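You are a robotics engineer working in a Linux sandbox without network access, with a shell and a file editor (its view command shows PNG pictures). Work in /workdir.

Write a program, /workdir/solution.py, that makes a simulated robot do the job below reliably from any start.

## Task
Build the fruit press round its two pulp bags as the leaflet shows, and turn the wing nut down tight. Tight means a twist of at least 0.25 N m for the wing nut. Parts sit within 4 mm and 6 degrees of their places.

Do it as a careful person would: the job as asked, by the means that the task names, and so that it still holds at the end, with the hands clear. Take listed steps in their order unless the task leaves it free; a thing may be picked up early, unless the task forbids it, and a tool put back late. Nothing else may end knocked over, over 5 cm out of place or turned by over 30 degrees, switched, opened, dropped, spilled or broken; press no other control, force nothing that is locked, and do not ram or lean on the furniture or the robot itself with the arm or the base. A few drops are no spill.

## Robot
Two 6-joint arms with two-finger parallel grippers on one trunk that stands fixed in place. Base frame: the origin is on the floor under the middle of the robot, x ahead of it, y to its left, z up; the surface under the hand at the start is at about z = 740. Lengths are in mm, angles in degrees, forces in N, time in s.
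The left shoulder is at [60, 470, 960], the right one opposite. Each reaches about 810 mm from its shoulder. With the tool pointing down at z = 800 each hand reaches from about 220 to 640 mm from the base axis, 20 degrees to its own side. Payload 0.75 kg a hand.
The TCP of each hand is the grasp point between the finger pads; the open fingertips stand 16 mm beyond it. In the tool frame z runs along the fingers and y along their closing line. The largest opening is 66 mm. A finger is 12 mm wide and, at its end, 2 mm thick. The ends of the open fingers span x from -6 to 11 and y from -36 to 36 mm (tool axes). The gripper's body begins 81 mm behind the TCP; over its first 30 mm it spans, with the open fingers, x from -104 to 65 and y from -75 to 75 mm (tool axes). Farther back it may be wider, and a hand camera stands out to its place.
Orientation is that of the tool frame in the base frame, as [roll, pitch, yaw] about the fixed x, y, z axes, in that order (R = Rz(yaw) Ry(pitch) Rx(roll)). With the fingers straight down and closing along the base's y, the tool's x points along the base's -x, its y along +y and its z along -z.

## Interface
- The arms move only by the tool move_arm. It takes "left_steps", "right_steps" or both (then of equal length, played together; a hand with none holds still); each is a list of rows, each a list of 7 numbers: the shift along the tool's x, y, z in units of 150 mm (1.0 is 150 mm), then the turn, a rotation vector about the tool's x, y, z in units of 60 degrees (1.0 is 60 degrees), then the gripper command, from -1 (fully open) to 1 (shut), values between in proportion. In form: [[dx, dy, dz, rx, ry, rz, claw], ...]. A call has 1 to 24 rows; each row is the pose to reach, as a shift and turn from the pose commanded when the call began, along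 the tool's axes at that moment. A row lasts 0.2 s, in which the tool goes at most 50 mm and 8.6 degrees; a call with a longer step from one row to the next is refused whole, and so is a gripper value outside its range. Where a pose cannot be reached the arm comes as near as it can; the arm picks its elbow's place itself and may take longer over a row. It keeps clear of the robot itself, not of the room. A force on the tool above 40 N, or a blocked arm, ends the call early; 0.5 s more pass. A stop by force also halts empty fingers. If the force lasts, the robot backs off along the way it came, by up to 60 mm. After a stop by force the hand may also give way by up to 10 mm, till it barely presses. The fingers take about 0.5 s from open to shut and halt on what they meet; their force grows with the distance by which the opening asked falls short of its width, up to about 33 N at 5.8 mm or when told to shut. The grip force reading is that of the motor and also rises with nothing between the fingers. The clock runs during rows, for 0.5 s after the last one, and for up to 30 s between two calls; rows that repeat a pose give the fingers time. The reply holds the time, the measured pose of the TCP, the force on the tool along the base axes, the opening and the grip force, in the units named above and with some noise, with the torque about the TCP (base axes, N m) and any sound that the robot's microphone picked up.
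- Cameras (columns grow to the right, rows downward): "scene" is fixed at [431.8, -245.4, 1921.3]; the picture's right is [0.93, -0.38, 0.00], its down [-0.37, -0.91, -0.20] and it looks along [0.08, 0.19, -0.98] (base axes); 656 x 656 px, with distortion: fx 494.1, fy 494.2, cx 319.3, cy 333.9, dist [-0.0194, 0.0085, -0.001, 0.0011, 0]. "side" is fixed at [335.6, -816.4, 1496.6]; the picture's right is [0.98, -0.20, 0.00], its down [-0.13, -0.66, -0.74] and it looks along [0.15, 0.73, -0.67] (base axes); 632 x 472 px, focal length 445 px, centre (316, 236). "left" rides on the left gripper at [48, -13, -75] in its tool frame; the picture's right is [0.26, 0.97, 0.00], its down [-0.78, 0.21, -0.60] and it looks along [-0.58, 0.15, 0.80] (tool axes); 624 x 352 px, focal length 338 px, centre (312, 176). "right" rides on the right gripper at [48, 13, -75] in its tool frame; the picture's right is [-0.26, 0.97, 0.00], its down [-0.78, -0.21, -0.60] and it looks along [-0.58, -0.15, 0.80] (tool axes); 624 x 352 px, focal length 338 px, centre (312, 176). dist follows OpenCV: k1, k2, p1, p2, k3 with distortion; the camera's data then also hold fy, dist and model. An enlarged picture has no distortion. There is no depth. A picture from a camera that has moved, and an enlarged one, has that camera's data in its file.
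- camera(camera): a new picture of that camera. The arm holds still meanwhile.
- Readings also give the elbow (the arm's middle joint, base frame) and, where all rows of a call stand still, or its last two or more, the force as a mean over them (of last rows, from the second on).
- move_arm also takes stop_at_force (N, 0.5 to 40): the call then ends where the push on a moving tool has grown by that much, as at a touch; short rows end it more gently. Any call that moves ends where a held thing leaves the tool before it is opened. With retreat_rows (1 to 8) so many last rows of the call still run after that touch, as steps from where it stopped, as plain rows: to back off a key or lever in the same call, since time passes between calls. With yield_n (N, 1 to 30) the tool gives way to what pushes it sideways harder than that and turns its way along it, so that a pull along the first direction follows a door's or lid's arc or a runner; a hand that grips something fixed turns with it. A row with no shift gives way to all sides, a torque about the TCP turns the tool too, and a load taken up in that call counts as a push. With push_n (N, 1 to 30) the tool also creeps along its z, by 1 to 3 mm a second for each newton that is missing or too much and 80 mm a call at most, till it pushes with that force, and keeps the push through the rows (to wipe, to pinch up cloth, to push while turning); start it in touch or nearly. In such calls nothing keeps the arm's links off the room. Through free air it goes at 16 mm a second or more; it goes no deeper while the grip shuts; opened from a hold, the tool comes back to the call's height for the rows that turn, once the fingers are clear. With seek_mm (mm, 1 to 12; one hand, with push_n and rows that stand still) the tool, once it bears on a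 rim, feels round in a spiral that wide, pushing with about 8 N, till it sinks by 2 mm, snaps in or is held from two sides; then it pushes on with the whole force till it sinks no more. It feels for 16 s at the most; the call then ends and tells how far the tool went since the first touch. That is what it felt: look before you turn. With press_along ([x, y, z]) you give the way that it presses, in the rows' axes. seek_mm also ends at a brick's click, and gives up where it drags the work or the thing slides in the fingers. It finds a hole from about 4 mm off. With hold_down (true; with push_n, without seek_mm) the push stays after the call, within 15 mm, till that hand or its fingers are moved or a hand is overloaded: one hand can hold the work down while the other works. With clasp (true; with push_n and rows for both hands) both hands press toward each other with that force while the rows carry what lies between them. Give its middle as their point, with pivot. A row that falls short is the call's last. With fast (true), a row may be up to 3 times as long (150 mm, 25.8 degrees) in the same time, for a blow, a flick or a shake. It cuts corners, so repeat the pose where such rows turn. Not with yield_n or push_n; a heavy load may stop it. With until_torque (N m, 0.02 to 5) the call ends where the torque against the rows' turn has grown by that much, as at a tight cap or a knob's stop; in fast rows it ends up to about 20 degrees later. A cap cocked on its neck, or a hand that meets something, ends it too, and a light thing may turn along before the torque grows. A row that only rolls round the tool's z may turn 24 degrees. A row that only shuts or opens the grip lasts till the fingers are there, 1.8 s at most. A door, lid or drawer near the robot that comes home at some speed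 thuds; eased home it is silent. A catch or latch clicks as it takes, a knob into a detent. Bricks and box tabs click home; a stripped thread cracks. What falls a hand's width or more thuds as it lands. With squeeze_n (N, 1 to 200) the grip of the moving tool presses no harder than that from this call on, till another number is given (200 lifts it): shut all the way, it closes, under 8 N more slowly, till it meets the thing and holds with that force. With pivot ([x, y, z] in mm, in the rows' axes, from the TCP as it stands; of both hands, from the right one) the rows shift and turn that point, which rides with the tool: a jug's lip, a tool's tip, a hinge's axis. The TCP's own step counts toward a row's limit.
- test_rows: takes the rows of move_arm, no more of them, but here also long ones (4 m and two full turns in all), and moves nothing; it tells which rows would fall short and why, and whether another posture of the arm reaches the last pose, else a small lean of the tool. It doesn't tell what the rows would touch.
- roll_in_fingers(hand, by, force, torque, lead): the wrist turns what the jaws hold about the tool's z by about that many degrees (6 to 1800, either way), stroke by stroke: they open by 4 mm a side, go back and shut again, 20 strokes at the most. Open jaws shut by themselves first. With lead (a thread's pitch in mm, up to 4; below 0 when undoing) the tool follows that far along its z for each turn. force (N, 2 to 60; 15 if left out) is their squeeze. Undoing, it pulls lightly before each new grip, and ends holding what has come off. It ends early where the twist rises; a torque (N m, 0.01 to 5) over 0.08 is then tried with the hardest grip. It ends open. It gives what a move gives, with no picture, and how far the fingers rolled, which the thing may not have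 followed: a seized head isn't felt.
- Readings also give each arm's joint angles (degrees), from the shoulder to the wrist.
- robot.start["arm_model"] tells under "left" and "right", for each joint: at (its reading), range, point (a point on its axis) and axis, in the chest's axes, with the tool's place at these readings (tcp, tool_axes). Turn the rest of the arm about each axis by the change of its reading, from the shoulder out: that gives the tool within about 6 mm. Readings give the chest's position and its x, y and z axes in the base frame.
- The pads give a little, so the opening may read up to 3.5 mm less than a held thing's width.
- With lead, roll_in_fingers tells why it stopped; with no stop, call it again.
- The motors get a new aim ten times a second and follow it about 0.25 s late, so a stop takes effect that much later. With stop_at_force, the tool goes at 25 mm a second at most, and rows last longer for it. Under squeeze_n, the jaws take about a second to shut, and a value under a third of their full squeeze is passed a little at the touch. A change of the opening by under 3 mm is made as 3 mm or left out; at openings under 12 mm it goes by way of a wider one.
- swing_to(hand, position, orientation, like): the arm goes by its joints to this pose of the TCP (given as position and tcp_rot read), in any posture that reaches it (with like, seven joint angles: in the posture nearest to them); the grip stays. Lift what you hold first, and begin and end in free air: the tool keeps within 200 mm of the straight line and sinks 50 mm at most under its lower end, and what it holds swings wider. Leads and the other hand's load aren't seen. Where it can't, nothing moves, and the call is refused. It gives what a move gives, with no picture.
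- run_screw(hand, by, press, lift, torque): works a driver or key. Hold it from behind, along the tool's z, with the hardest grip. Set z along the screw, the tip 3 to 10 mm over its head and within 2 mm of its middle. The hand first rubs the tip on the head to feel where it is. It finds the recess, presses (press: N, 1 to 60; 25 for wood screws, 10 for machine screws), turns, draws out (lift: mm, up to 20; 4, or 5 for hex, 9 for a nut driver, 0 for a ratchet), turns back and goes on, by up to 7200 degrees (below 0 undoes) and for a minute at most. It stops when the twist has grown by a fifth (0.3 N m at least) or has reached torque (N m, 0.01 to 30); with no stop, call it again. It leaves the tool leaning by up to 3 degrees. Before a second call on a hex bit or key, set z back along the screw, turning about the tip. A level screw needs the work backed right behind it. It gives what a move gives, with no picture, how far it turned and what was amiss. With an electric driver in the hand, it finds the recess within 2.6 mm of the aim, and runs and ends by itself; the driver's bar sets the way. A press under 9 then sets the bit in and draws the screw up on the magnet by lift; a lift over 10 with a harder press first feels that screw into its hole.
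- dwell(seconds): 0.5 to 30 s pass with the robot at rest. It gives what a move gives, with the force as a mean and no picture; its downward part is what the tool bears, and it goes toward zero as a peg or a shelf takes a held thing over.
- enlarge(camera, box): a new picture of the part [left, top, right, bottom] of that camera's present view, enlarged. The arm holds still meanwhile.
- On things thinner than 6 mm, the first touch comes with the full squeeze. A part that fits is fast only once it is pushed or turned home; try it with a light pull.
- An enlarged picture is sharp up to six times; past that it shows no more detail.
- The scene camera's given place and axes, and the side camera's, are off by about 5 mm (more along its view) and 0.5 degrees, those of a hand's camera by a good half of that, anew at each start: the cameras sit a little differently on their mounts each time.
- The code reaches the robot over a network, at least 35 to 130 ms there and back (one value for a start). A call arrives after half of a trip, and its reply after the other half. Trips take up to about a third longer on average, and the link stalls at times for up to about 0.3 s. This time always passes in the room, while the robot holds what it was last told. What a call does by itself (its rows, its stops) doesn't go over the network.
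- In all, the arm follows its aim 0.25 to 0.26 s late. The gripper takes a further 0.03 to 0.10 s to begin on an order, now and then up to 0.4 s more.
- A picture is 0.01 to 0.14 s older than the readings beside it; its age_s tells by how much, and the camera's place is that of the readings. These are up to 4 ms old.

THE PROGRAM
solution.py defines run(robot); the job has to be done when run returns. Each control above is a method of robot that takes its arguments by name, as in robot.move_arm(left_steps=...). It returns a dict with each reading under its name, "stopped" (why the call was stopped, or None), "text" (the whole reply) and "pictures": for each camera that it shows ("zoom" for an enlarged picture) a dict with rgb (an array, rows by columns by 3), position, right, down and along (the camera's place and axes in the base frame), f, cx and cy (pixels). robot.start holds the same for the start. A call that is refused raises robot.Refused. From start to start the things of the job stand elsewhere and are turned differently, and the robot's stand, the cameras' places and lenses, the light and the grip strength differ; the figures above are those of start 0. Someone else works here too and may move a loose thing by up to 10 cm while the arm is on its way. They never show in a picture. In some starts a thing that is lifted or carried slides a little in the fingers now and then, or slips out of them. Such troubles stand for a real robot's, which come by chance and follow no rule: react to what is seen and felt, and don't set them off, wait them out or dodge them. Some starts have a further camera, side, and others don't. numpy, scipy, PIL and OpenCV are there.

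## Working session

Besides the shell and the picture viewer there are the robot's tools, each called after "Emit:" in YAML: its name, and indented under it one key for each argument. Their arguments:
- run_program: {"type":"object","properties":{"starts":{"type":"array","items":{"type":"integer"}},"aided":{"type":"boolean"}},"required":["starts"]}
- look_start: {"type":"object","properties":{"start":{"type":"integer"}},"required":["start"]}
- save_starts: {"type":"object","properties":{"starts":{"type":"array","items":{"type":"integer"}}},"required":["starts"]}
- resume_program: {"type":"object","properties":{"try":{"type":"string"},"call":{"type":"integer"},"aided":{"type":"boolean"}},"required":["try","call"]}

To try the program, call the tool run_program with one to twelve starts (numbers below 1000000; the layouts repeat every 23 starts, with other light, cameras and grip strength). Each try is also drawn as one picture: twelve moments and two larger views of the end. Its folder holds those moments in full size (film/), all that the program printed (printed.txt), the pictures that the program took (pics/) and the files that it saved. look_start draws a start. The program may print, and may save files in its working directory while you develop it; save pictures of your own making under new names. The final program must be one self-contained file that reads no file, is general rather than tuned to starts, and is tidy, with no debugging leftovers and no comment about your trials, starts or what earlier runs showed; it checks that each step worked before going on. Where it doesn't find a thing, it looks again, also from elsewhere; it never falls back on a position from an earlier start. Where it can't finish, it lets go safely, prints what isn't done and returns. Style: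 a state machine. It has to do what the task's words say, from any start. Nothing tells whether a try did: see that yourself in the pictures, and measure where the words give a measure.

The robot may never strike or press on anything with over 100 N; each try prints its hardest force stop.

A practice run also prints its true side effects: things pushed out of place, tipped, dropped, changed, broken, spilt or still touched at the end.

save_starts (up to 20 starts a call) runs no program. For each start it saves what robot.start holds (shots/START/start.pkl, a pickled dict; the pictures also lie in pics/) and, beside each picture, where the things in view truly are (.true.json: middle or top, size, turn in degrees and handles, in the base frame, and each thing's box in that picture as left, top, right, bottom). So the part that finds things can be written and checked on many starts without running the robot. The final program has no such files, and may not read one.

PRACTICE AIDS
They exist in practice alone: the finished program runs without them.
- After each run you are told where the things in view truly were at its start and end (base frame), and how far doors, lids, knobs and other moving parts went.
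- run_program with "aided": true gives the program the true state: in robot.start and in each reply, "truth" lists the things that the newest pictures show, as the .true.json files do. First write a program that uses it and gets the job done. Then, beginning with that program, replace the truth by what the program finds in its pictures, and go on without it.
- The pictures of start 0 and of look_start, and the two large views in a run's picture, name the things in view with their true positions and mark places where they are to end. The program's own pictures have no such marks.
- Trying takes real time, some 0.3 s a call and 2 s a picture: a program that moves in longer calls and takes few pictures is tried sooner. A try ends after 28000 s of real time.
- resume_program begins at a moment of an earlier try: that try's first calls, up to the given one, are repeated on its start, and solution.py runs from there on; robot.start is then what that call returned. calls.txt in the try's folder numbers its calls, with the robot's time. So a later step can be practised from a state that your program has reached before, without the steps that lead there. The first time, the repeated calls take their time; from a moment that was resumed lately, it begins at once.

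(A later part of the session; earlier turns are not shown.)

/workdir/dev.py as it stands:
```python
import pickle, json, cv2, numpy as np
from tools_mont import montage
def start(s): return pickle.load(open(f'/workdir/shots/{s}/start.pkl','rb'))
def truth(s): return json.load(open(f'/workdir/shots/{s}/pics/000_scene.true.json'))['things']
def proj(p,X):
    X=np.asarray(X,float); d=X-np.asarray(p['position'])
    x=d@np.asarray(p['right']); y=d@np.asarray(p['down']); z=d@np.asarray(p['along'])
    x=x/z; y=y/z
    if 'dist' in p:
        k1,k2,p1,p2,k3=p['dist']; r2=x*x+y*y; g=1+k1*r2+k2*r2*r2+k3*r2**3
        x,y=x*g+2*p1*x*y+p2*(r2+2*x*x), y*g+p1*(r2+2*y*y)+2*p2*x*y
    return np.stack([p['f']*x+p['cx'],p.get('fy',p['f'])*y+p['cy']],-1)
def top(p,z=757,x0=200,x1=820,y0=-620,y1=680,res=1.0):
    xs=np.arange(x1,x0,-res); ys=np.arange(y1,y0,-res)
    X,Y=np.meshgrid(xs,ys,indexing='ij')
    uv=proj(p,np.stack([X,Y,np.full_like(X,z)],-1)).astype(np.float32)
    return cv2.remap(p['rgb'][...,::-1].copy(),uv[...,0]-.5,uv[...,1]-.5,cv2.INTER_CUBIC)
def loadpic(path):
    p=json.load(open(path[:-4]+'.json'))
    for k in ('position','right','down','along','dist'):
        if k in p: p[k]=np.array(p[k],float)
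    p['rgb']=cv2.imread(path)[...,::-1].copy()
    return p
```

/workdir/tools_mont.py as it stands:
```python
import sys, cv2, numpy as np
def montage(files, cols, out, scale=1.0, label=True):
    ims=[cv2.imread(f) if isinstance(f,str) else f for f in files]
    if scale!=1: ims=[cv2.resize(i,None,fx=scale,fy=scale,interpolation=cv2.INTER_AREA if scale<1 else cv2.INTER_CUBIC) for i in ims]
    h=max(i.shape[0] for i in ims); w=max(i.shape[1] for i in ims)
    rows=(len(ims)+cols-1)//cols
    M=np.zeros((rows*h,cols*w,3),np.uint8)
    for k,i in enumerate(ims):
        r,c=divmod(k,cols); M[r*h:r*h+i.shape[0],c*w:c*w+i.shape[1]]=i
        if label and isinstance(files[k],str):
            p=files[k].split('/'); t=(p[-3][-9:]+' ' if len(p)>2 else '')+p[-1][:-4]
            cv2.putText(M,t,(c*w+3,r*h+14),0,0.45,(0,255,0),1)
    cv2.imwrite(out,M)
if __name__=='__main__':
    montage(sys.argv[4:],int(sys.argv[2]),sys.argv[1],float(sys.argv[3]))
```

View /workdir/tmp/top0.png

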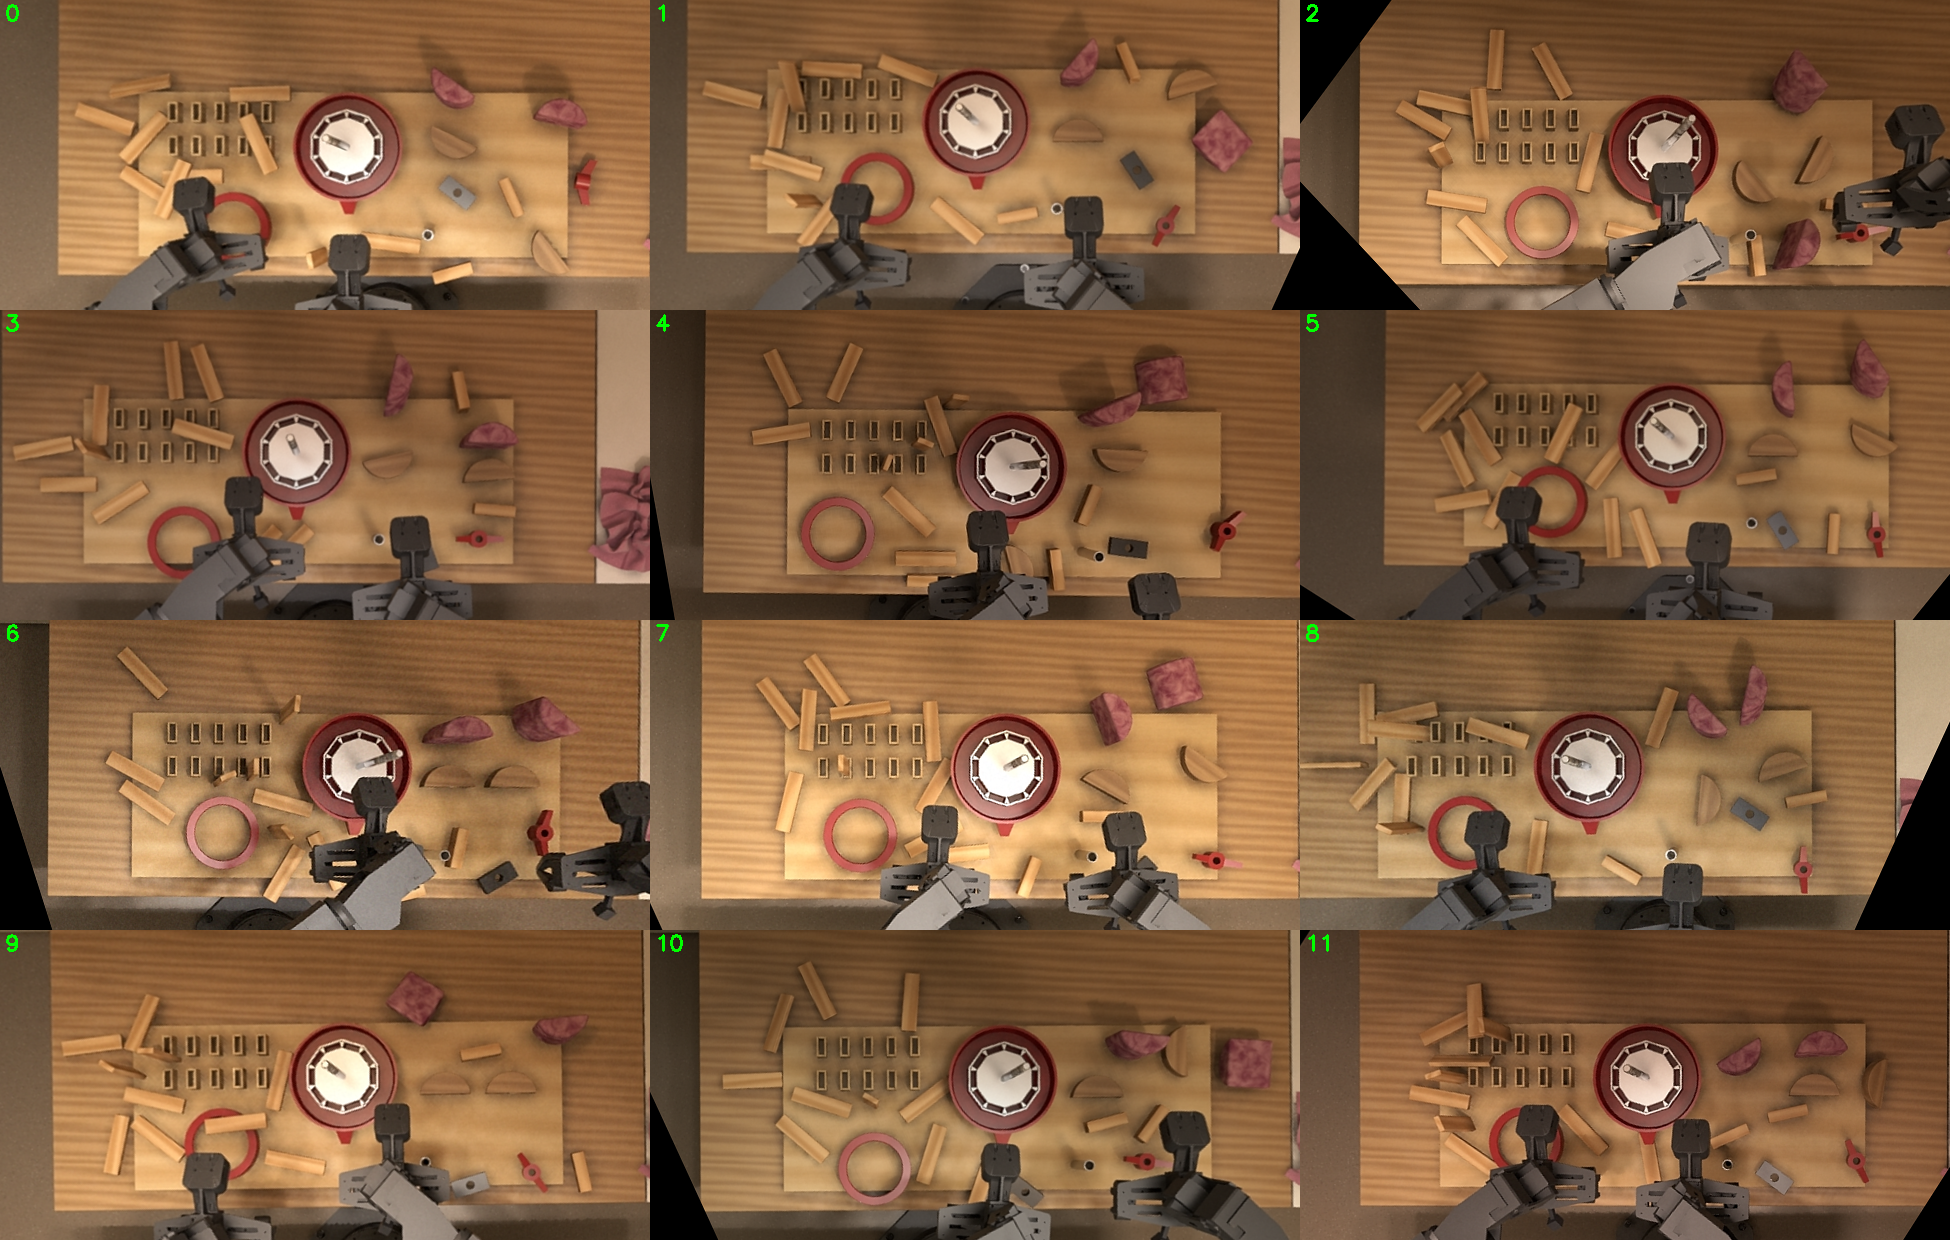

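View /workdir/tmp/top1.png

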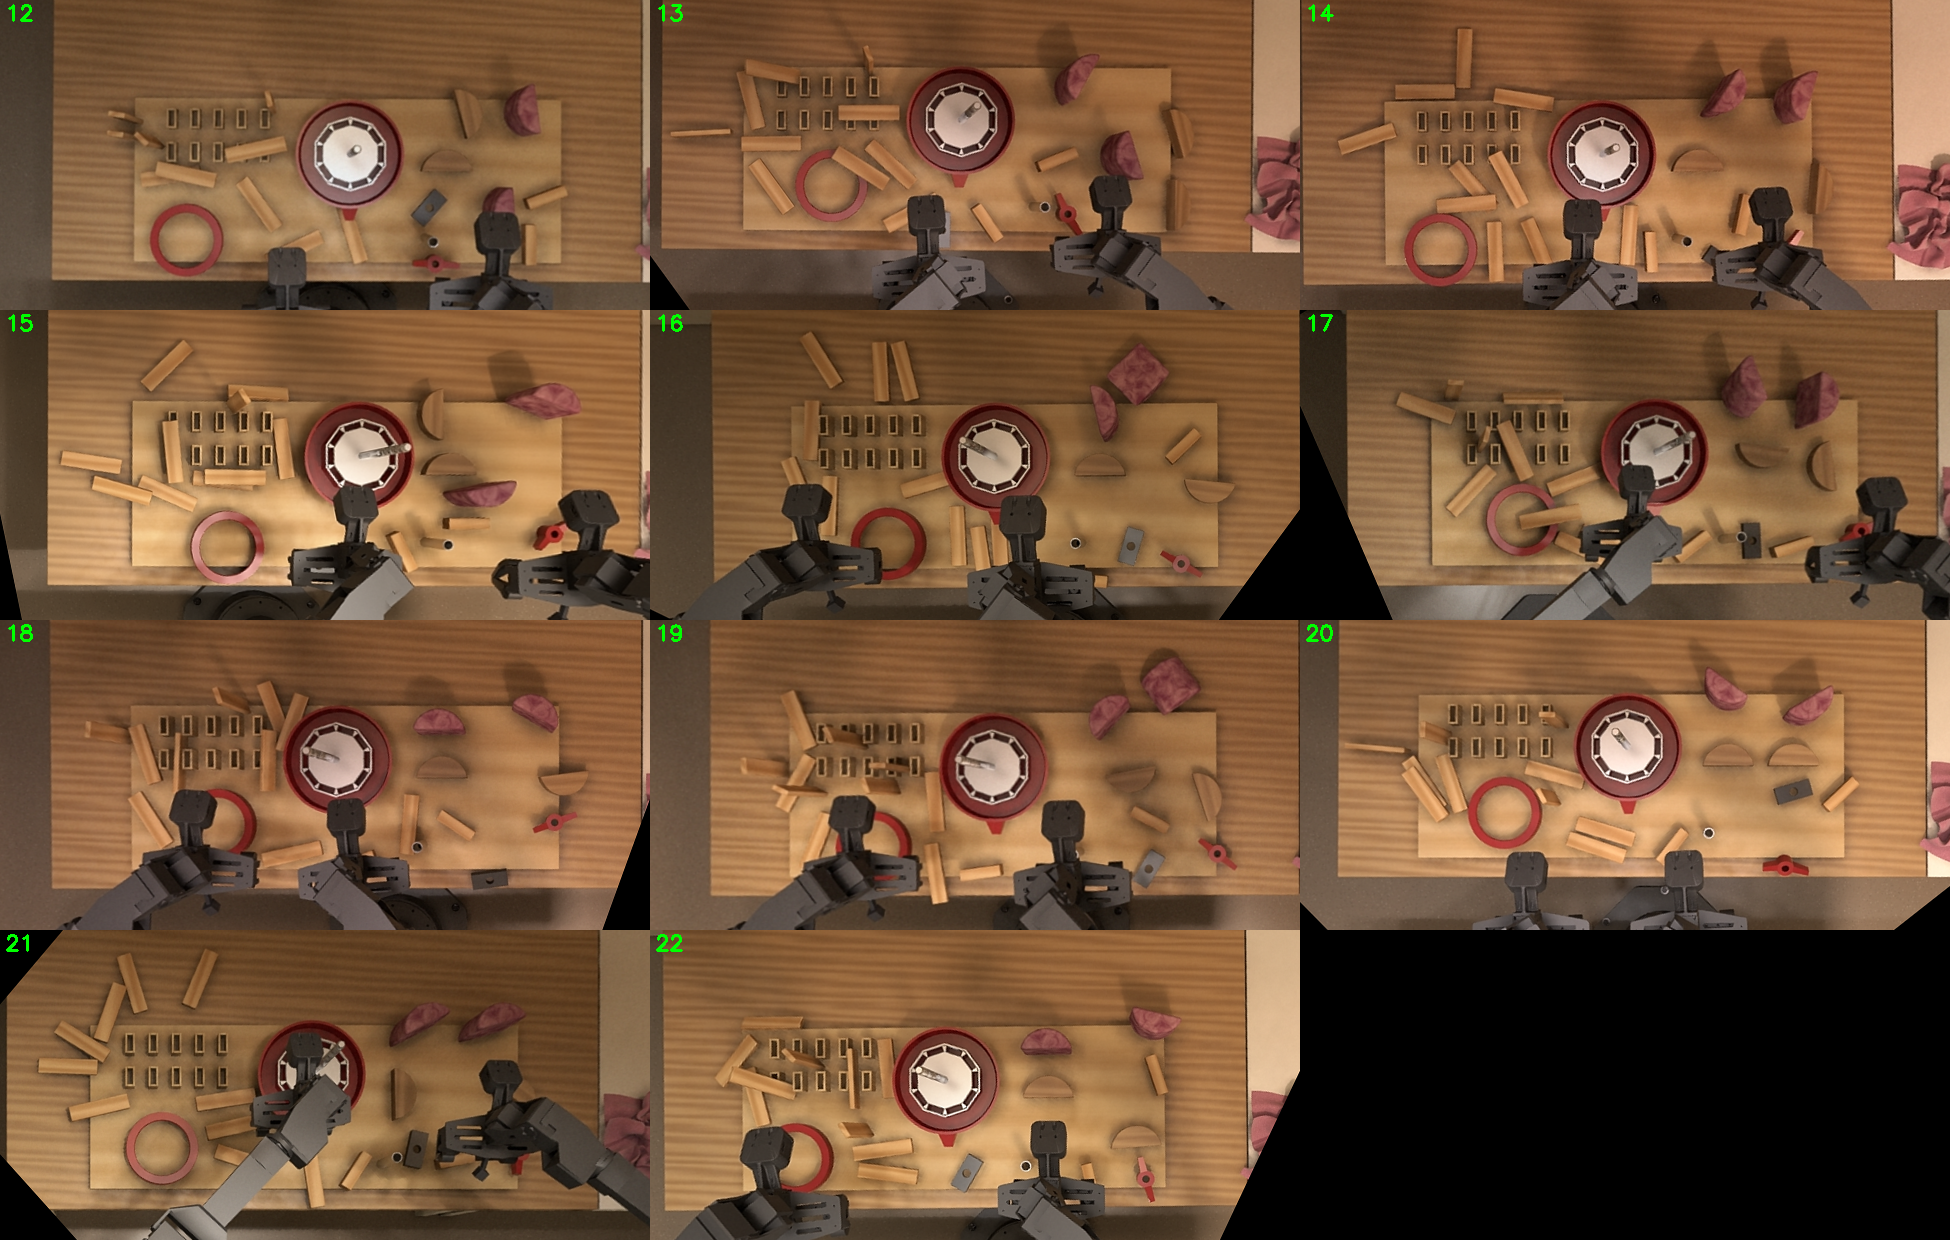

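```bash
cd /workdir; cat > solution.py <<'E'
import time
def run(robot):
    def T(name,f):
        t=time.time(); r=f(); print(name,'%.2f'%(time.time()-t), list(r.get('pictures',{})), r.get('time')); return r
    r=T('move',lambda:robot.move_arm(left_steps=[[0,0,-0.1*(i+1),0,0,0,-1] for i in range(4)]))
    print(r['text']); print([k for k in r])
    r=T('move24',lambda:robot.move_arm(right_steps=[[0,0,-0.01*(i+1),0,0,0,-1] for i in range(24)]))
    r=T('dwell',lambda:robot.dwell(seconds=0.5)); print(r['text'])
    r=T('dwell',lambda:robot.dwell(seconds=20))
    r=T('cam',lambda:robot.camera(camera='left')); print(r['text'], [k for k in r])
    r=T('cam',lambda:robot.camera(camera='scene'))
    r=T('enl',lambda:robot.enlarge(camera='left',box=[156,88,468,264])); print(r['text'], [k for k in r])
    r=T('test',lambda:robot.test_rows(left_steps=[[-2,0,0,0,0,0,-1],[-3,0,0,0,0,0,-1]])); print(r['text'])
    r=T('swing',lambda:robot.swing_to(hand='left',position=[200,470,1100],orientation=[180,0,180])); print(r['text'])
    r=T('swing',lambda:robot.swing_to(hand='right',position=[200,-470,1100],orientation=[180,0,180])); print(r['text'])
    r=T('cam',lambda:robot.camera(camera='scene'))
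    r=T('cam',lambda:robot.camera(camera='side'))
    for b in ([470,272,542,344],[455,210,530,285]):
        T('enl',lambda:robot.enlarge(camera='scene', box=b))
E
```

```text
(no output)
```

Emit:
run_program:
  starts: [0]

```text
start 0: the program ran to its end; ended at 33 s after 14 calls; force stops 0; side effects: none; picture: runs/004_start0/film.png
truly, at the start (base frame, mm): spindle sleeve middle [355.0, -175.0, 792.0], turned -90.0 degrees; stave middle [629.0, 164.0, 757.0], turned -179.0 degrees; stave middle [310.0, 35.0, 812.0], turned -79.0 degrees; stave middle [580.0, 480.0, 745.0], turned -64.0 degrees; stave middle [464.0, 298.0, 757.0], turned -128.0 degrees; stave middle [334.0, -96.0, 757.0], turned 175.0 degrees; stave middle [645.0, 406.0, 752.0], turned -169.0 degrees; stave middle [528.0, 158.0, 781.0], turned 128.0 degrees; stave middle [440.0, 332.0, 767.0], turned 64.0 degrees; stave middle [444.0, 386.0, 757.0], turned 144.0 degrees; stave middle [542.0, 394.0, 757.0], turned -85.0 degrees; top hoop middle [362.0, 214.0, 761.0], turned 9.0 degrees; pulp bag middle [626.0, -212.0, 795.0], turned 55.0 degrees; half-round board middle [308.0, -404.0, 763.0], turned 39.0 degrees; press block middle [275.0, -220.0, 751.0], turned -74.0 degrees; pulp bag middle [590.0, -428.0, 795.0], turned -102.0 degrees
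truly, at the end (base frame, mm): spindle sleeve middle [355.0, -175.0, 792.0], turned -90.0 degrees; stave middle [629.0, 164.0, 757.0], turned -179.0 degrees; stave middle [310.0, 35.0, 812.0], turned -79.0 degrees; stave middle [580.0, 480.0, 745.0], turned -64.0 degrees; stave middle [464.0, 298.0, 757.0], turned -128.0 degrees; stave middle [334.0, -96.0, 757.0], turned 175.0 degrees; stave middle [645.0, 406.0, 752.0], turned -169.0 degrees; stave middle [528.0, 158.0, 781.0], turned 128.0 degrees; stave middle [440.0, 332.0, 767.0], turned 64.0 degrees; stave middle [444.0, 386.0, 757.0], turned 144.0 degrees; stave middle [542.0, 394.0, 757.0], turned -85.0 degrees; top hoop middle [362.0, 214.0, 761.0], turned 9.0 degrees; pulp bag middle [626.0, -212.0, 795.0], turned 55.0 degrees; half-round board middle [308.0, -404.0, 763.0], turned 39.0 degrees; press block middle [275.0, -220.0, 751.0], turned -74.0 degrees; pulp bag middle [590.0, -428.0, 795.0], turned -102.0 degrees
ger_force: 0.1
left_joint angles: [52.6, 19.5, 0.0, 62.0, -0.1, 99.3, 52.4]
left_elbow: [155.0, 346.0, 1223.1]
right_position: [268.1, -105.0, 1110.2]
right_tcp_rot: [-179.4, -0.4, -179.8]
right_contact_force: [-5.7, -7.6, -5.7]
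right_mean force: [-5.14, -8.11, -5.93]
right_moment: [0.16, -0.13, -0.02]
right_opening: 65.9
right_finger_force: 0.1
right_joint angles: [60.3, 14.3, 0.0, 61.4, 0.1, 105.0, 60.0]
right_elbow: [125.1, -355.0, 1236.1]
chest position: [-0.0, -0.1, 960.0]
chest axes: [[1.0, 0.0, 0.0], [0.0, 1.0, 0.0], [0.0, 0.0, 1.0]]
dwell 14.44 [] 28.4
cam 1.54 ['left'] None
taken ['stopped', 'text', 'taken', 'pictures']
cam 1.21 ['scene'] None
enl 0.62 ['zoom'] None
2.00 times; it has an f, cx and cy of its own ['stopped', 'text', '2.00 times; it has an f, cx and cy of its own', 'pictures']
test 0.32 [] None
left hand would fall short: row 1, 2 (row 1: the arm is stretched; short by 198.0 mm and 0.0 degrees; no clear posture reaches the last pose from here)
swing 1.72 [] 30.7
time: 30.7
left_position: [202.0, 469.7, 1098.9]
left_tcp_rot: [180.0, 0.0, 179.8]
left_contact_force: [3.7, -1.2, 3.0]
left_moment: [0.03, -0.17, 0.02]
left_opening: 65.9
left_finger_force: 0.0
left_joint angles: [0.2, -40.4, 0.0, 116.6, 0.0, 103.9, -0.1]
left_elbow: [-88.9, 469.9, 1226.8]
right_position: [269.2, -104.3, 1110.5]
right_tcp_rot: [-179.5, -0.4, -179.8]
right_contact_force: [-0.7, -2.2, -1.1]
right_moment: [0.07, -0.07, -0.04]
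right_opening: 65.9
right_finger_force: 0.1
right_joint angles: [60.2, 14.6, 0.0, 61.0, 0.1, 105.2, 60.0]
right_elbow: [126.0, -354.9, 1234.9]
chest position: [-0.0, -0.1, 960.0]
chest axes: [[1.0, 0.0001, 0.0], [-0.0001, 1.0, 0.0], [0.0, 0.0, 1.0]]
swing 1.84 [] 32.6
time: 32.6
left_position: [201.6, 469.7, 1098.4]
left_tcp_rot: [180.0, -0.1, 179.8]
left_contact_force: [3.7, -1.1, 3.4]
left_moment: [0.0, -0.16, -0.02]
left_opening: 65.9
left_finger_force: 0.0
left_joint angles: [0.2, -40.5, 0.0, 116.7, 0.0, 103.9, -0.1]
left_elbow: [-88.9, 469.9, 1226.8]
right_position: [200.8, -470.0, 1099.5]
right_tcp_rot: [-180.0, -0.6, -180.0]
right_contact_force: [3.1, 0.4, 3.7]
right_moment: [-0.02, 0.19, -0.01]
right_opening: 65.9
right_finger_force: 0.0
right_joint angles: [0.0, -40.2, 0.0, 116.4, 0.0, 104.5, 0.0]
right_elbow: [-87.9, -470.1, 1227.1]
chest position: [-0.0, -0.1, 960.0]
chest axes: [[1.0, -0.0001, 0.0], [0.0001, 1.0, 0.0], [0.0, 0.0, 1.0]]
cam 1.35 ['scene'] None
cam 0.58 ['side'] None
enl 0.83 ['zoom'] None
enl 0.81 ['zoom'] None
```

```bash
cd /workdir; ls runs; cat runs/*/printed.txt | tail -n +5 | cut -c1-600; ls runs/004*/pics
```

```text
003_start0
004_start0
move 0.99 [] 1.4
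time: 1.4
left_position: [333.7, 113.1, 1067.3]
left_tcp_rot: [179.3, -0.4, 179.9]
left_contact_force: [-6.4, 8.9, -4.7]
left_moment: [-0.15, -0.08, -0.03]
left_opening: 65.9
left_finger_force: 0.2
left_joint angles: [52.5, 19.4, 0.0, 62.2, -0.1, 99.2, 52.4]
left_elbow: [155.0, 346.0, 1223.1]
right_position: [268.7, -104.0, 1073.6]
right_tcp_rot: [-179.3, -0.4, -179.8]
right_contact_force: [-1.0, -1.0, -0.3]
right_moment: [0.04, -0.11, 0.01]
right_opening: 65.9
right_finger_force: 0.0
right_joint angles: [60.3, 13.1, 0.0, 70.3, 0.0, 97.4, 60.0]
right_elbow: [121.9, -361.1, 1239.1]
left joints allow a turn about the tool's z of: [220.0, -120.0]
chest position: [-0.0, -0.1, 960.0]
chest axes: [[1.0, 0.0, 0.0], [0.0, 1.0, 0.0], [0.0, 0.0, 1.0]]
['stopped', 'text', 'time', 'left_position', 'left_tcp_rot', 'left_contact_force', 'left_moment', 'left_opening', 'left_finger_force', 'left_joint angles', 'left_elbow', 'right_position', 'right_tcp_rot', 'right_contact_force', 'right_moment', 'right_opening', 'right_finger_force', 'right_joint angles', 'right_elbow', "left joints allow a turn about the tool's z of", 'chest position', 'chest axes', 'pictures']
move24 3.40 [] 6.8
dwell 1.80 [] 7.8
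time: 7.8
left_position: [333.8, 112.6, 1067.8]
left_tcp_rot: [179.3, -0.4, 179.9]
left_contact_force: [-4.1, 6.1, -3.4]
left_mean force: [-4.25, 5.99, -3.28]
left_moment: [-0.12, -0.09, -0.03]
left_opening: 65.9
left_finger_force: 0.1
left_joint angles: [52.6, 19.5, 0.0, 62.0, -0.1, 99.3, 52.4]
left_elbow: [155.0, 346.0, 1223.1]
right_position: [268.1, -105.0, 1110.2]
right_tcp_rot: [-179.4, -0.4, -179.8]
right_contact_force: [-5.7, -7.6, -5.7]
right_mean force: [-5.14, -8.11, -5.93]
right_moment: [0.16, -0.13, -0.02]
right_opening: 65.9
right_finger_force: 0.1
right_joint angles: [60.3, 14.3, 0.0, 61.4, 0.1, 105.0, 60.0]
right_elbow: [125.1, -355.0, 1236.1]
chest position: [-0.0, -0.1, 960.0]
chest axes: [[1.0, 0.0, 0.0], [0.0, 1.0, 0.0], [0.0, 0.0, 1.0]]
dwell 14.44 [] 28.4
cam 1.54 ['left'] None
taken ['stopped', 'text', 'taken', 'pictures']
cam 1.21 ['scene'] None
enl 0.62 ['zoom'] None
2.00 times; it has an f, cx and cy of its own ['stopped', 'text', '2.00 times; it has an f, cx and cy of its own', 'pictures']
test 0.32 [] None
left hand would fall short: row 1, 2 (row 1: the arm is stretched; short by 198.0 mm and 0.0 degrees; no clear posture reaches the last pose from here)
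swing 1.72 [] 30.7
time: 30.7
left_position: [202.0, 469.7, 1098.9]
left_tcp_rot: [180.0, 0.0, 179.8]
left_contact_force: [3.7, -1.2, 3.0]
left_moment: [0.03, -0.17, 0.02]
left_opening: 65.9
left_finger_force: 0.0
left_joint angles: [0.2, -40.4, 0.0, 116.6, 0.0, 103.9, -0.1]
left_elbow: [-88.9, 469.9, 1226.8]
right_position: [269.2, -104.3, 1110.5]
right_tcp_rot: [-179.5, -0.4, -179.8]
right_contact_force: [-0.7, -2.2, -1.1]
right_moment: [0.07, -0.07, -0.04]
right_opening: 65.9
right_finger_force: 0.1
right_joint angles: [60.2, 14.6, 0.0, 61.0, 0.1, 105.2, 60.0]
right_elbow: [126.0, -354.9, 1234.9]
chest position: [-0.0, -0.1, 960.0]
chest axes: [[1.0, 0.0001, 0.0], [-0.0001, 1.0, 0.0], [0.0, 0.0, 1.0]]
swing 1.84 [] 32.6
time: 32.6
left_position: [201.6, 469.7, 1098.4]
left_tcp_rot: [180.0, -0.1, 179.8]
left_contact_force: [3.7, -1.1, 3.4]
left_moment: [0.0, -0.16, -0.02]
left_opening: 65.9
left_finger_force: 0.0
left_joint angles: [0.2, -40.5, 0.0, 116.7, 0.0, 103.9, -0.1]
left_elbow: [-88.9, 469.9, 1226.8]
right_position: [200.8, -470.0, 1099.5]
right_tcp_rot: [-180.0, -0.6, -180.0]
right_contact_force: [3.1, 0.4, 3.7]
right_moment: [-0.02, 0.19, -0.01]
right_opening: 65.9
right_finger_force: 0.0
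right_joint angles: [0.0, -40.2, 0.0, 116.4, 0.0, 104.5, 0.0]
right_elbow: [-87.9, -470.1, 1227.1]
chest position: [-0.0, -0.1, 960.0]
chest axes: [[1.0, -0.0001, 0.0], [0.0001, 1.0, 0.0], [0.0, 0.0, 1.0]]
cam 1.35 ['scene'] None
cam 0.58 ['side'] None
enl 0.83 ['zoom'] None
enl 0.81 ['zoom'] None
000_left.json
000_left.png
000_right.json
000_right.png
000_scene.json
000_scene.png
000_side.json
000_side.png
007_left.json
007_left.png
008_scene.json
008_scene.png
009_zoom.json
009_zoom.png
013_scene.json
013_scene.png
014_side.json
014_side.png
015_zoom.json
015_zoom.png
016_zoom.json
016_zoom.png
```

```bash
cd /workdir; python3 - <<'E'
from dev import *
# homography from leaflet corners in 001_zoom of run 003
p=loadpic('runs/003_start0/pics/001_zoom.png')
c=np.array([[348,8],[610,472],[296,608],[110,230]],float)
def rays(p,uv): return np.c_[(uv[:,0]-p['cx'])/p['f'],(uv[:,1]-p['cy'])/p['f']]
n=rays(p,c)
W,H=2400,1750
Hm=cv2.getPerspectiveTransform(np.float32([[0,0],[W,0],[W,H],[0,H]]),np.float32(n))
outs=[]
for f,box in (('runs/004_start0/pics/015_zoom.png',(1200,1180,1800,1740)),('runs/004_start0/pics/016_zoom.png',(600,1180,1200,1740))):
    q=loadpic(f); K=np.array([[q['f'],0,q['cx']],[0,q['f'],q['cy']],[0,0,1]])
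    im=cv2.warpPerspective(q['rgb'][...,::-1],K@Hm,(W,H),flags=cv2.INTER_CUBIC|cv2.WARP_INVERSE_MAP)
    o=im[box[1]:box[3],box[0]:box[2]]; outs.append(np.clip((o/255.)**0.7*300,0,255).astype(np.uint8))
montage(outs,2,'tmp/a.png',1.4)
E
```

```text
(no output)
```

View /workdir/tmp/a.png

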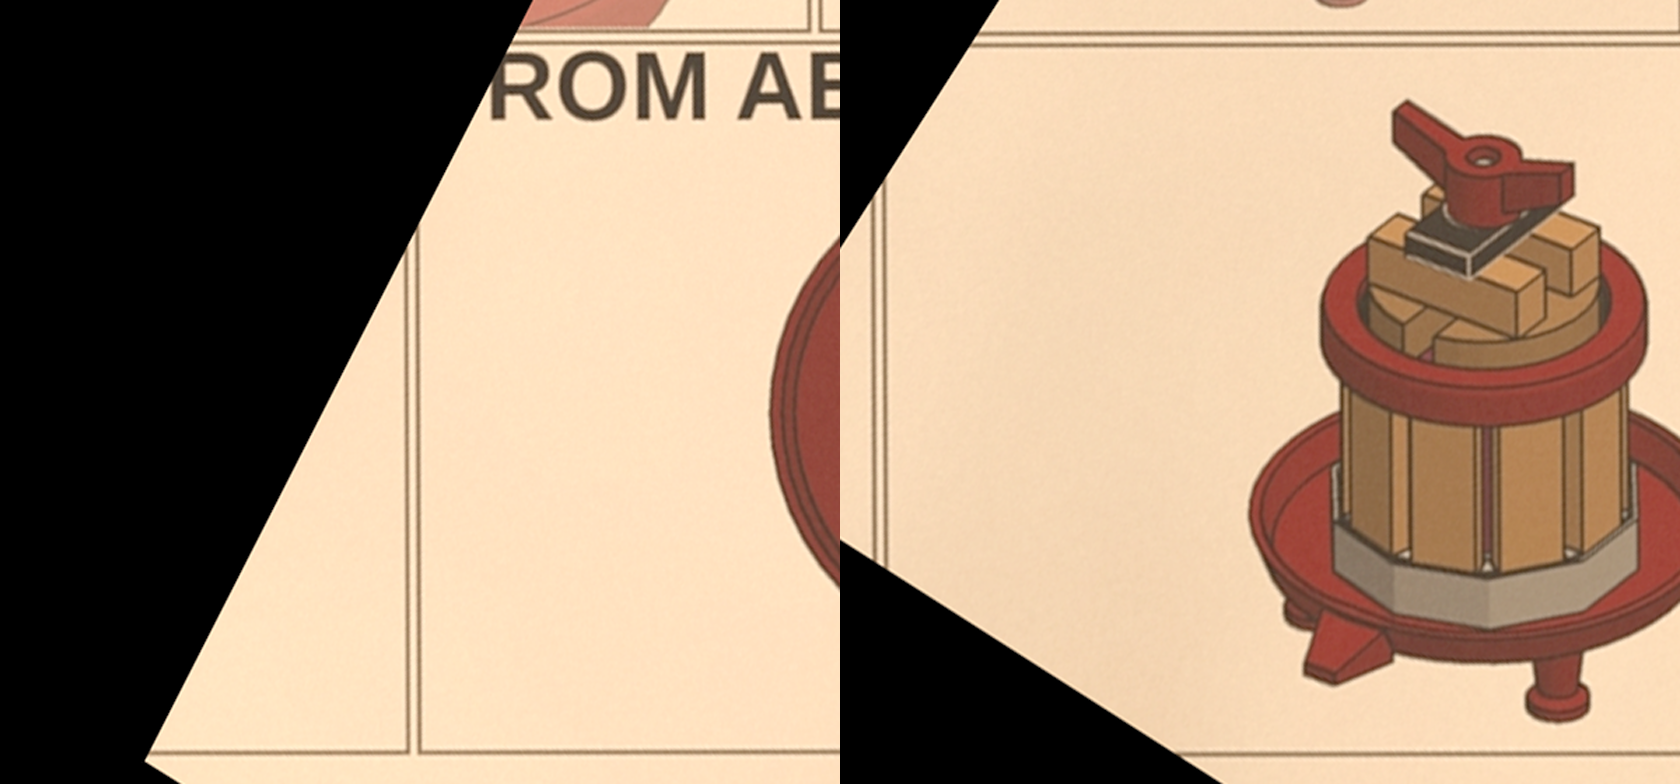

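```bash
cd /workdir; python3 - <<'E'
from dev import *
p=loadpic('runs/003_start0/pics/001_zoom.png')
c=np.array([[348,8],[610,472],[296,608],[110,230]],float)
def rays(p,uv): return np.c_[(uv[:,0]-p['cx'])/p['f'],(uv[:,1]-p['cy'])/p['f']]
n=rays(p,c)
W,H=2400,1750
Hm=cv2.getPerspectiveTransform(np.float32([[0,0],[W,0],[W,H],[0,H]]),np.float32(n))
outs=[]
for f,box in (('runs/004_start0/pics/015_zoom.png',(1700,1230,2300,1740)),('runs/003_start0/pics/003_zoom.png',(100,720,1250,1230))):
    q=loadpic(f); K=np.array([[q['f'],0,q['cx']],[0,q['f'],q['cy']],[0,0,1]])
    im=cv2.warpPerspective(q['rgb'][...,::-1],K@Hm,(W,H),flags=cv2.INTER_CUBIC|cv2.WARP_INVERSE_MAP)
    o=im[box[1]:box[3],box[0]:box[2]]; outs.append(np.clip((o/255.)**0.7*300,0,255).astype(np.uint8))
cv2.imwrite('tmp/a.png',np.hstack(outs))
E
```

```text
(no output)
```

View /workdir/tmp/a.png

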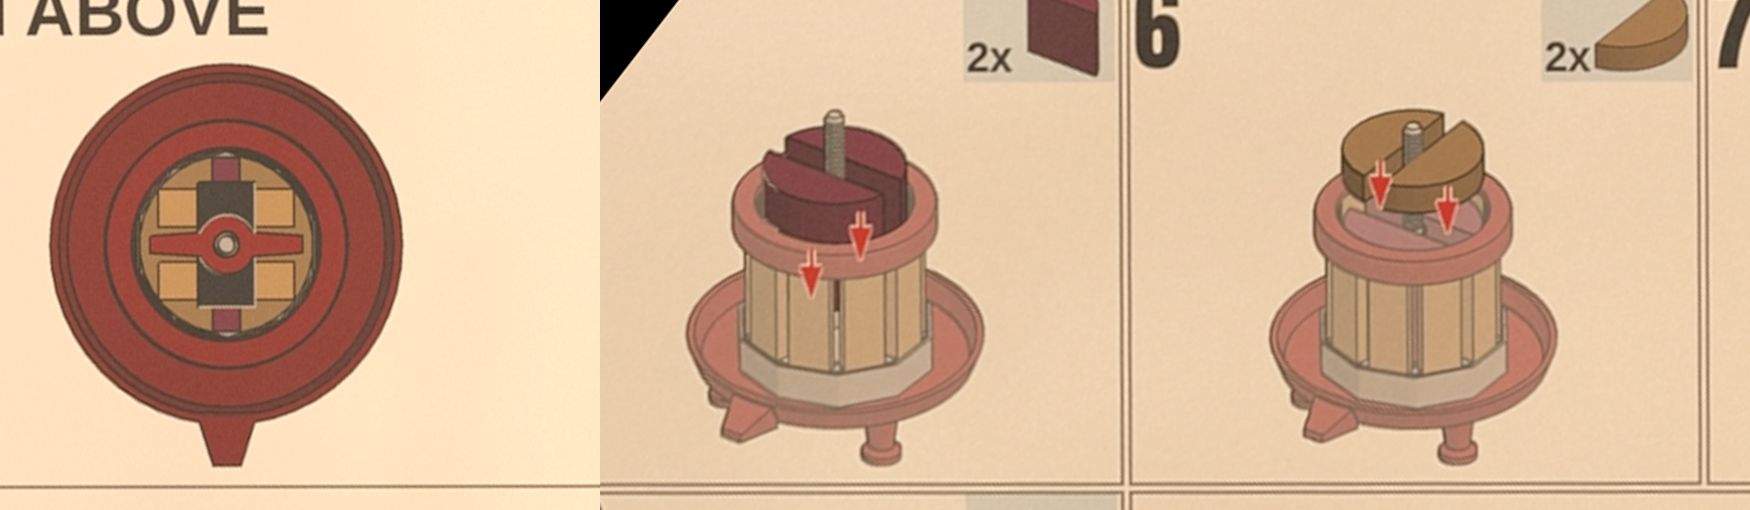

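```bash
cd /workdir; cat >> dev.py <<'E'
def ray(p,u,v):
    d=np.asarray(p['along'])+np.asarray(p['right'])*(u-p['cx'])/p['f']+np.asarray(p['down'])*(v-p['cy'])/p.get('fy',p['f'])
    return np.asarray(p['position'],float), d/np.linalg.norm(d)
def tri(*obs):
    A=np.zeros((3,3)); b=np.zeros(3)
    for p,u,v in obs:
        o,d=ray(p,u,v); M=np.eye(3)-np.outer(d,d); A+=M; b+=M@o
    X=np.linalg.solve(A,b)
    return X.round(1),[round(float(np.linalg.norm(np.cross(X-ray(*o)[0],ray(*o)[1]))),1) for o in obs]
def onz(p,u,v,z):
    o,d=ray(p,u,v); return o+d*(z-o[2])/d[2]
E
python3 - <<'E'
from dev import *
P='runs/003_start0/pics/'
a=loadpic(P+'007_zoom.png'); b=loadpic(P+'012_zoom.png')
print(tri((a,322,190),(b,329,20)), tri((a,323,300),(b,325,252)), tri((a,17,437),(b,118,312)))
a=loadpic(P+'009_zoom.png'); print(onz(a,94,905-656,832), tri((a,94,905-656),(b,81,461)))
for s in (0,23,1,24):
    print([x['centre'] for x in truth(s)[:4]])
E
cat > kin.py <<'E'
import numpy as np
from scipy.spatial.transform import Rotation as Rot
def rot(v): return Rot.from_rotvec(v,degrees=True).as_matrix()
def rx(a): return rot([a,0,0])
def ry(a): return rot([0,a,0])
def rz(a): return rot([0,0,a])
def pose(R,p):
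    T=np.eye(4); T[:3,:3]=R; T[:3,3]=p; return T
SIGN={'left':-1,'right':1}
def shoulder(h): return np.array([60,-470*SIGN[h],960.])
LO=np.array([-175,-104,2,-175,-105,-175.]); HI=np.array([175,70,178,175,126,175.])
def fk(h,q):
    s=SIGN[h]; R=rz(s*q[0])@ry(q[1]); p=shoulder(h)+R@[60,0,300]
    R=R@ry(q[2]-90); p=p+R@[300,0,0]
    R=R@rx(s*q[3])@ry(q[4])@rx(s*q[5]); p=p+R@[199.7,0,0]
    return pose(R@ry(90),p)
def ik(h,T):
    s=SIGN[h]; w=T[:3,3]-199.7*T[:3,2]-shoulder(h)
    a=np.degrees(np.arctan2(w[1],w[0])); r=np.hypot(w[0],w[1]); d=np.hypot(r,w[2]); L1=np.hypot(60,300)
    if d>L1+300-1: return []
    q2=np.degrees(np.arctan2(r,w[2])-np.arccos((L1*L1+d*d-300**2)/(2*L1*d))-np.arctan2(60,300))
    q3=180-np.degrees(np.arccos((L1*L1+300**2-d*d)/(2*L1*300)))+np.degrees(np.arctan2(60,300))
    M=(rz(a)@ry(q2+q3-90)).T@T[:3,:3]@ry(-90)
    out=[]
    for f in (1,-1):
        q5=f*np.degrees(np.arccos(np.clip(M[0,0],-1,1)))
        q4=np.degrees(np.arctan2(f*M[1,0],-f*M[2,0])); q6=np.degrees(np.arctan2(f*M[0,1],f*M[0,2]))
        q=np.array([s*a,q2,q3,s*q4,q5,s*q6])
        if np.all(q>LO) and np.all(q<HI): out.append(q)
    return out
E
python3 - <<'E'
from dev import *
from kin import *
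for s in (0,5,21):
  st=start(s)
  for h in ('left','right'):
    q=np.delete(st['arm_model'][h]['at'],2); T=fk(h,q)
    print(T[:3,3].round(1),st[h+'_position'],Rot.from_matrix(T[:3,:3]).as_euler('xyz',degrees=True).round(1),st[h+'_tcp_rot'],[x.round(1) for x in ik(h,T)][:1])
E
```

```text
(array([522.4, -24.5, 989.5]), [0.6, 0.6]) (array([522.2, -26.6, 829.4]), [1.0, 1.0]) (array([395.3, -26.6, 803.7]), [1.3, 1.3])
[ 356.10251195 -179.22064691  832.        ] (array([ 357.9, -179.8,  839.7]), [1.3, 1.3])
[[355.0, -175.0, 792.0], [629.0, 164.0, 757.0], [310.0, 35.0, 812.0], [580.0, 480.0, 745.0]]
[[355.0, -175.0, 792.0], [629.0, 164.0, 757.0], [310.0, 35.0, 812.0], [580.0, 480.0, 745.0]]
[[405.0, -125.0, 792.0], [633.0, 531.0, 745.0], [419.0, 357.0, 812.0], [637.0, 383.0, 802.0]]
[[405.0, -125.0, 792.0], [633.0, 531.0, 745.0], [419.0, 357.0, 812.0], [637.0, 383.0, 802.0]]
[ 334.6  112.5 1004.7] [334.3, 112.7, 1004.9] [179.2  -0.6 179.8] [179.2, -0.5, 179.8] [array([52.5, 19.1, 74.6, -0.1, 87.2, 52.3])]
[ 268.9 -103.8 1073.4] [268.8, -104.0, 1073.5] [-179.3   -0.4 -179.7] [-179.3, -0.4, -179.8] [array([60.3, 13.1, 70.3,  0. , 97.4, 60. ])]
[ 343.9   78.1 1033.1] [343.8, 78.4, 1033.4] [179.3  -0.6 179.7] [179.3, -0.5, 179.7] [array([54.1, 26.8, 57. ,  0. , 97.1, 53.8])]
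[ 296.  -192.5 1131.8] [295.8, -192.9, 1131.9] [-179.5   -0.6 -179.8] [-179.5, -0.6, -179.8] [array([ 49.5,   3.2,  72.3,   0.2, 105.3,  49.3])]
[ 377.2  178.4 1004.9] [376.9, 178.9, 1004.9] [179.3  -0.7 179.9] [179.3, -0.6, 179.9] [array([42.6, 15. , 80.7, -0. , 85.3, 42.5])]
[ 335.  -109.2 1004.3] [334.9, -109.3, 1004.6] [-179.2   -0.6 -179.6] [-179.2, -0.6, -179.7] [array([52.7, 19.7, 73.8,  0. , 87.5, 52.3])]
```

```bash
cd /workdir; cat > exp1.py <<'E'
import pickle, time
LOG=[]
def meas(r,h): return pose(Rot.from_euler('xyz',r[h+'_tcp_rot'],degrees=True).as_matrix(),r[h+'_position'])
class Arm:
    def __init__(s,robot,h): s.robot=robot; s.h=h; s.grip=-1
    def swing(s,q):
        T=fk(s.h,q)
        s.r=s.robot.swing_to(hand=s.h,position=list(T[:3,3]),orientation=list(Rot.from_matrix(T[:3,:3]).as_euler('xyz',degrees=True)),like=list(np.insert(q,2,0)))
        s.cmd=T; s.q=np.array(q,float)
    def rows(s,Ts,**kw):
        for i in range(0,len(Ts),24):
            rows=[]
            for T in Ts[i:i+24]:
                D=np.linalg.inv(s.cmd)@T
                rows.append([*(D[:3,3]/150),*(Rot.from_matrix(D[:3,:3]).as_rotvec(degrees=True)/60),s.grip])
            s.r=s.robot.move_arm(**{s.h+'_steps':[[float(x) for x in r] for r in rows]},**kw); s.cmd=T
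            if s.r['stopped']: print('stopped',s.r['stopped'])
    def go(s,q):
        n=1
        while True:
            Ts=[fk(s.h,s.q+(q-s.q)*k/n) for k in range(n+1)]
            if all(np.linalg.norm(a[:3,3]-b[:3,3])<48 and Rot.from_matrix(a[:3,:3].T@b[:3,:3]).magnitude()<np.radians(8.4) for a,b in zip(Ts,Ts[1:])): break
            n+=1
        s.rows(Ts[1:]); s.q=np.array(q,float)
def views(h,C,rng,n):
    m=-SIGN[h]; cp=np.array([48,-13*m,-75.]); al=np.array([-.58,.15*m,.8]); out=[]; q0=np.array([0,-40,116,0,104,0.])
    for _ in range(200000):
        q=np.array([rng.uniform(5,65),rng.uniform(-40,55),rng.uniform(10,120),rng.uniform(-100,100),rng.uniform(15,110),rng.uniform(-120,150)])
        if np.abs(q-q0).max()>(70 if out else 200): continue
        T=fk(h,q); c=T[:3,:3]@cp+T[:3,3]; a=T[:3,:3]@al; d=C-c; L=np.linalg.norm(d)
        if not(200<L<380) or d@a/L<np.cos(np.radians(13)) or a[2]>-0.65: continue
        ok=True
        for k in np.linspace(0,1,12):
            U=fk(h,q0+(q-q0)*k); P=np.array([[0,0,16],[-104,0,-81],[65,0,-81],[0,75,-81],[0,-75,-81],[-104,0,-140]])@U[:3,:3].T+U[:3,3]
            near=np.hypot(P[:,0]-C[0],P[:,1]-C[1])<130
            if np.any(P[:,2]<np.where(near,1010,910)) or U[0,3]>620: ok=False;break
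        if ok:
            out.append(q); q0=q
            if len(out)==n: break
    return out
def run(robot):
    A={h:Arm(robot,h) for h in SIGN}; park=np.array([0,-40,116,0,104,0.])
    for h in A: A[h].swing(park)
    def z(cam,c,s,a=1): robot.enlarge(camera=cam,box=[c[0]-s,c[1]-s*a,c[0]+s,c[1]+s*a])
    for c in ([319,333],[290,240],[230,200],[300,530],[410,490],[260,330]): z('scene',c,54)
    for c in ([325,210],[300,180],[350,410],[400,280]): z('side',c,52,.747)
    C=np.array([520,-20,822.]); rng=np.random.default_rng(1)
    for h in A:
        V=views(h,C,rng,22); print(len(V))
        for i,q in enumerate(V):
            A[h].go(q); r0=A[h].r
            p=robot.camera(camera=h)['pictures'][h]
            LOG.append(dict(h=h,q=q,r={k:v for k,v in r0.items() if k!='pictures'},pic=p))
            print(h,q.round(0),(np.delete(r0[h+'_joint angles'],2)-q).round(1),(meas(r0,h)-A[h].cmd)[:3,3].round(1),r0[h+'_contact_force'],r0['time'])
        A[h].swing(park)
    pickle.dump(LOG,open('log.pkl','wb'))
E
cat kin.py exp1.py > solution.py
```

```text
(no output)
```

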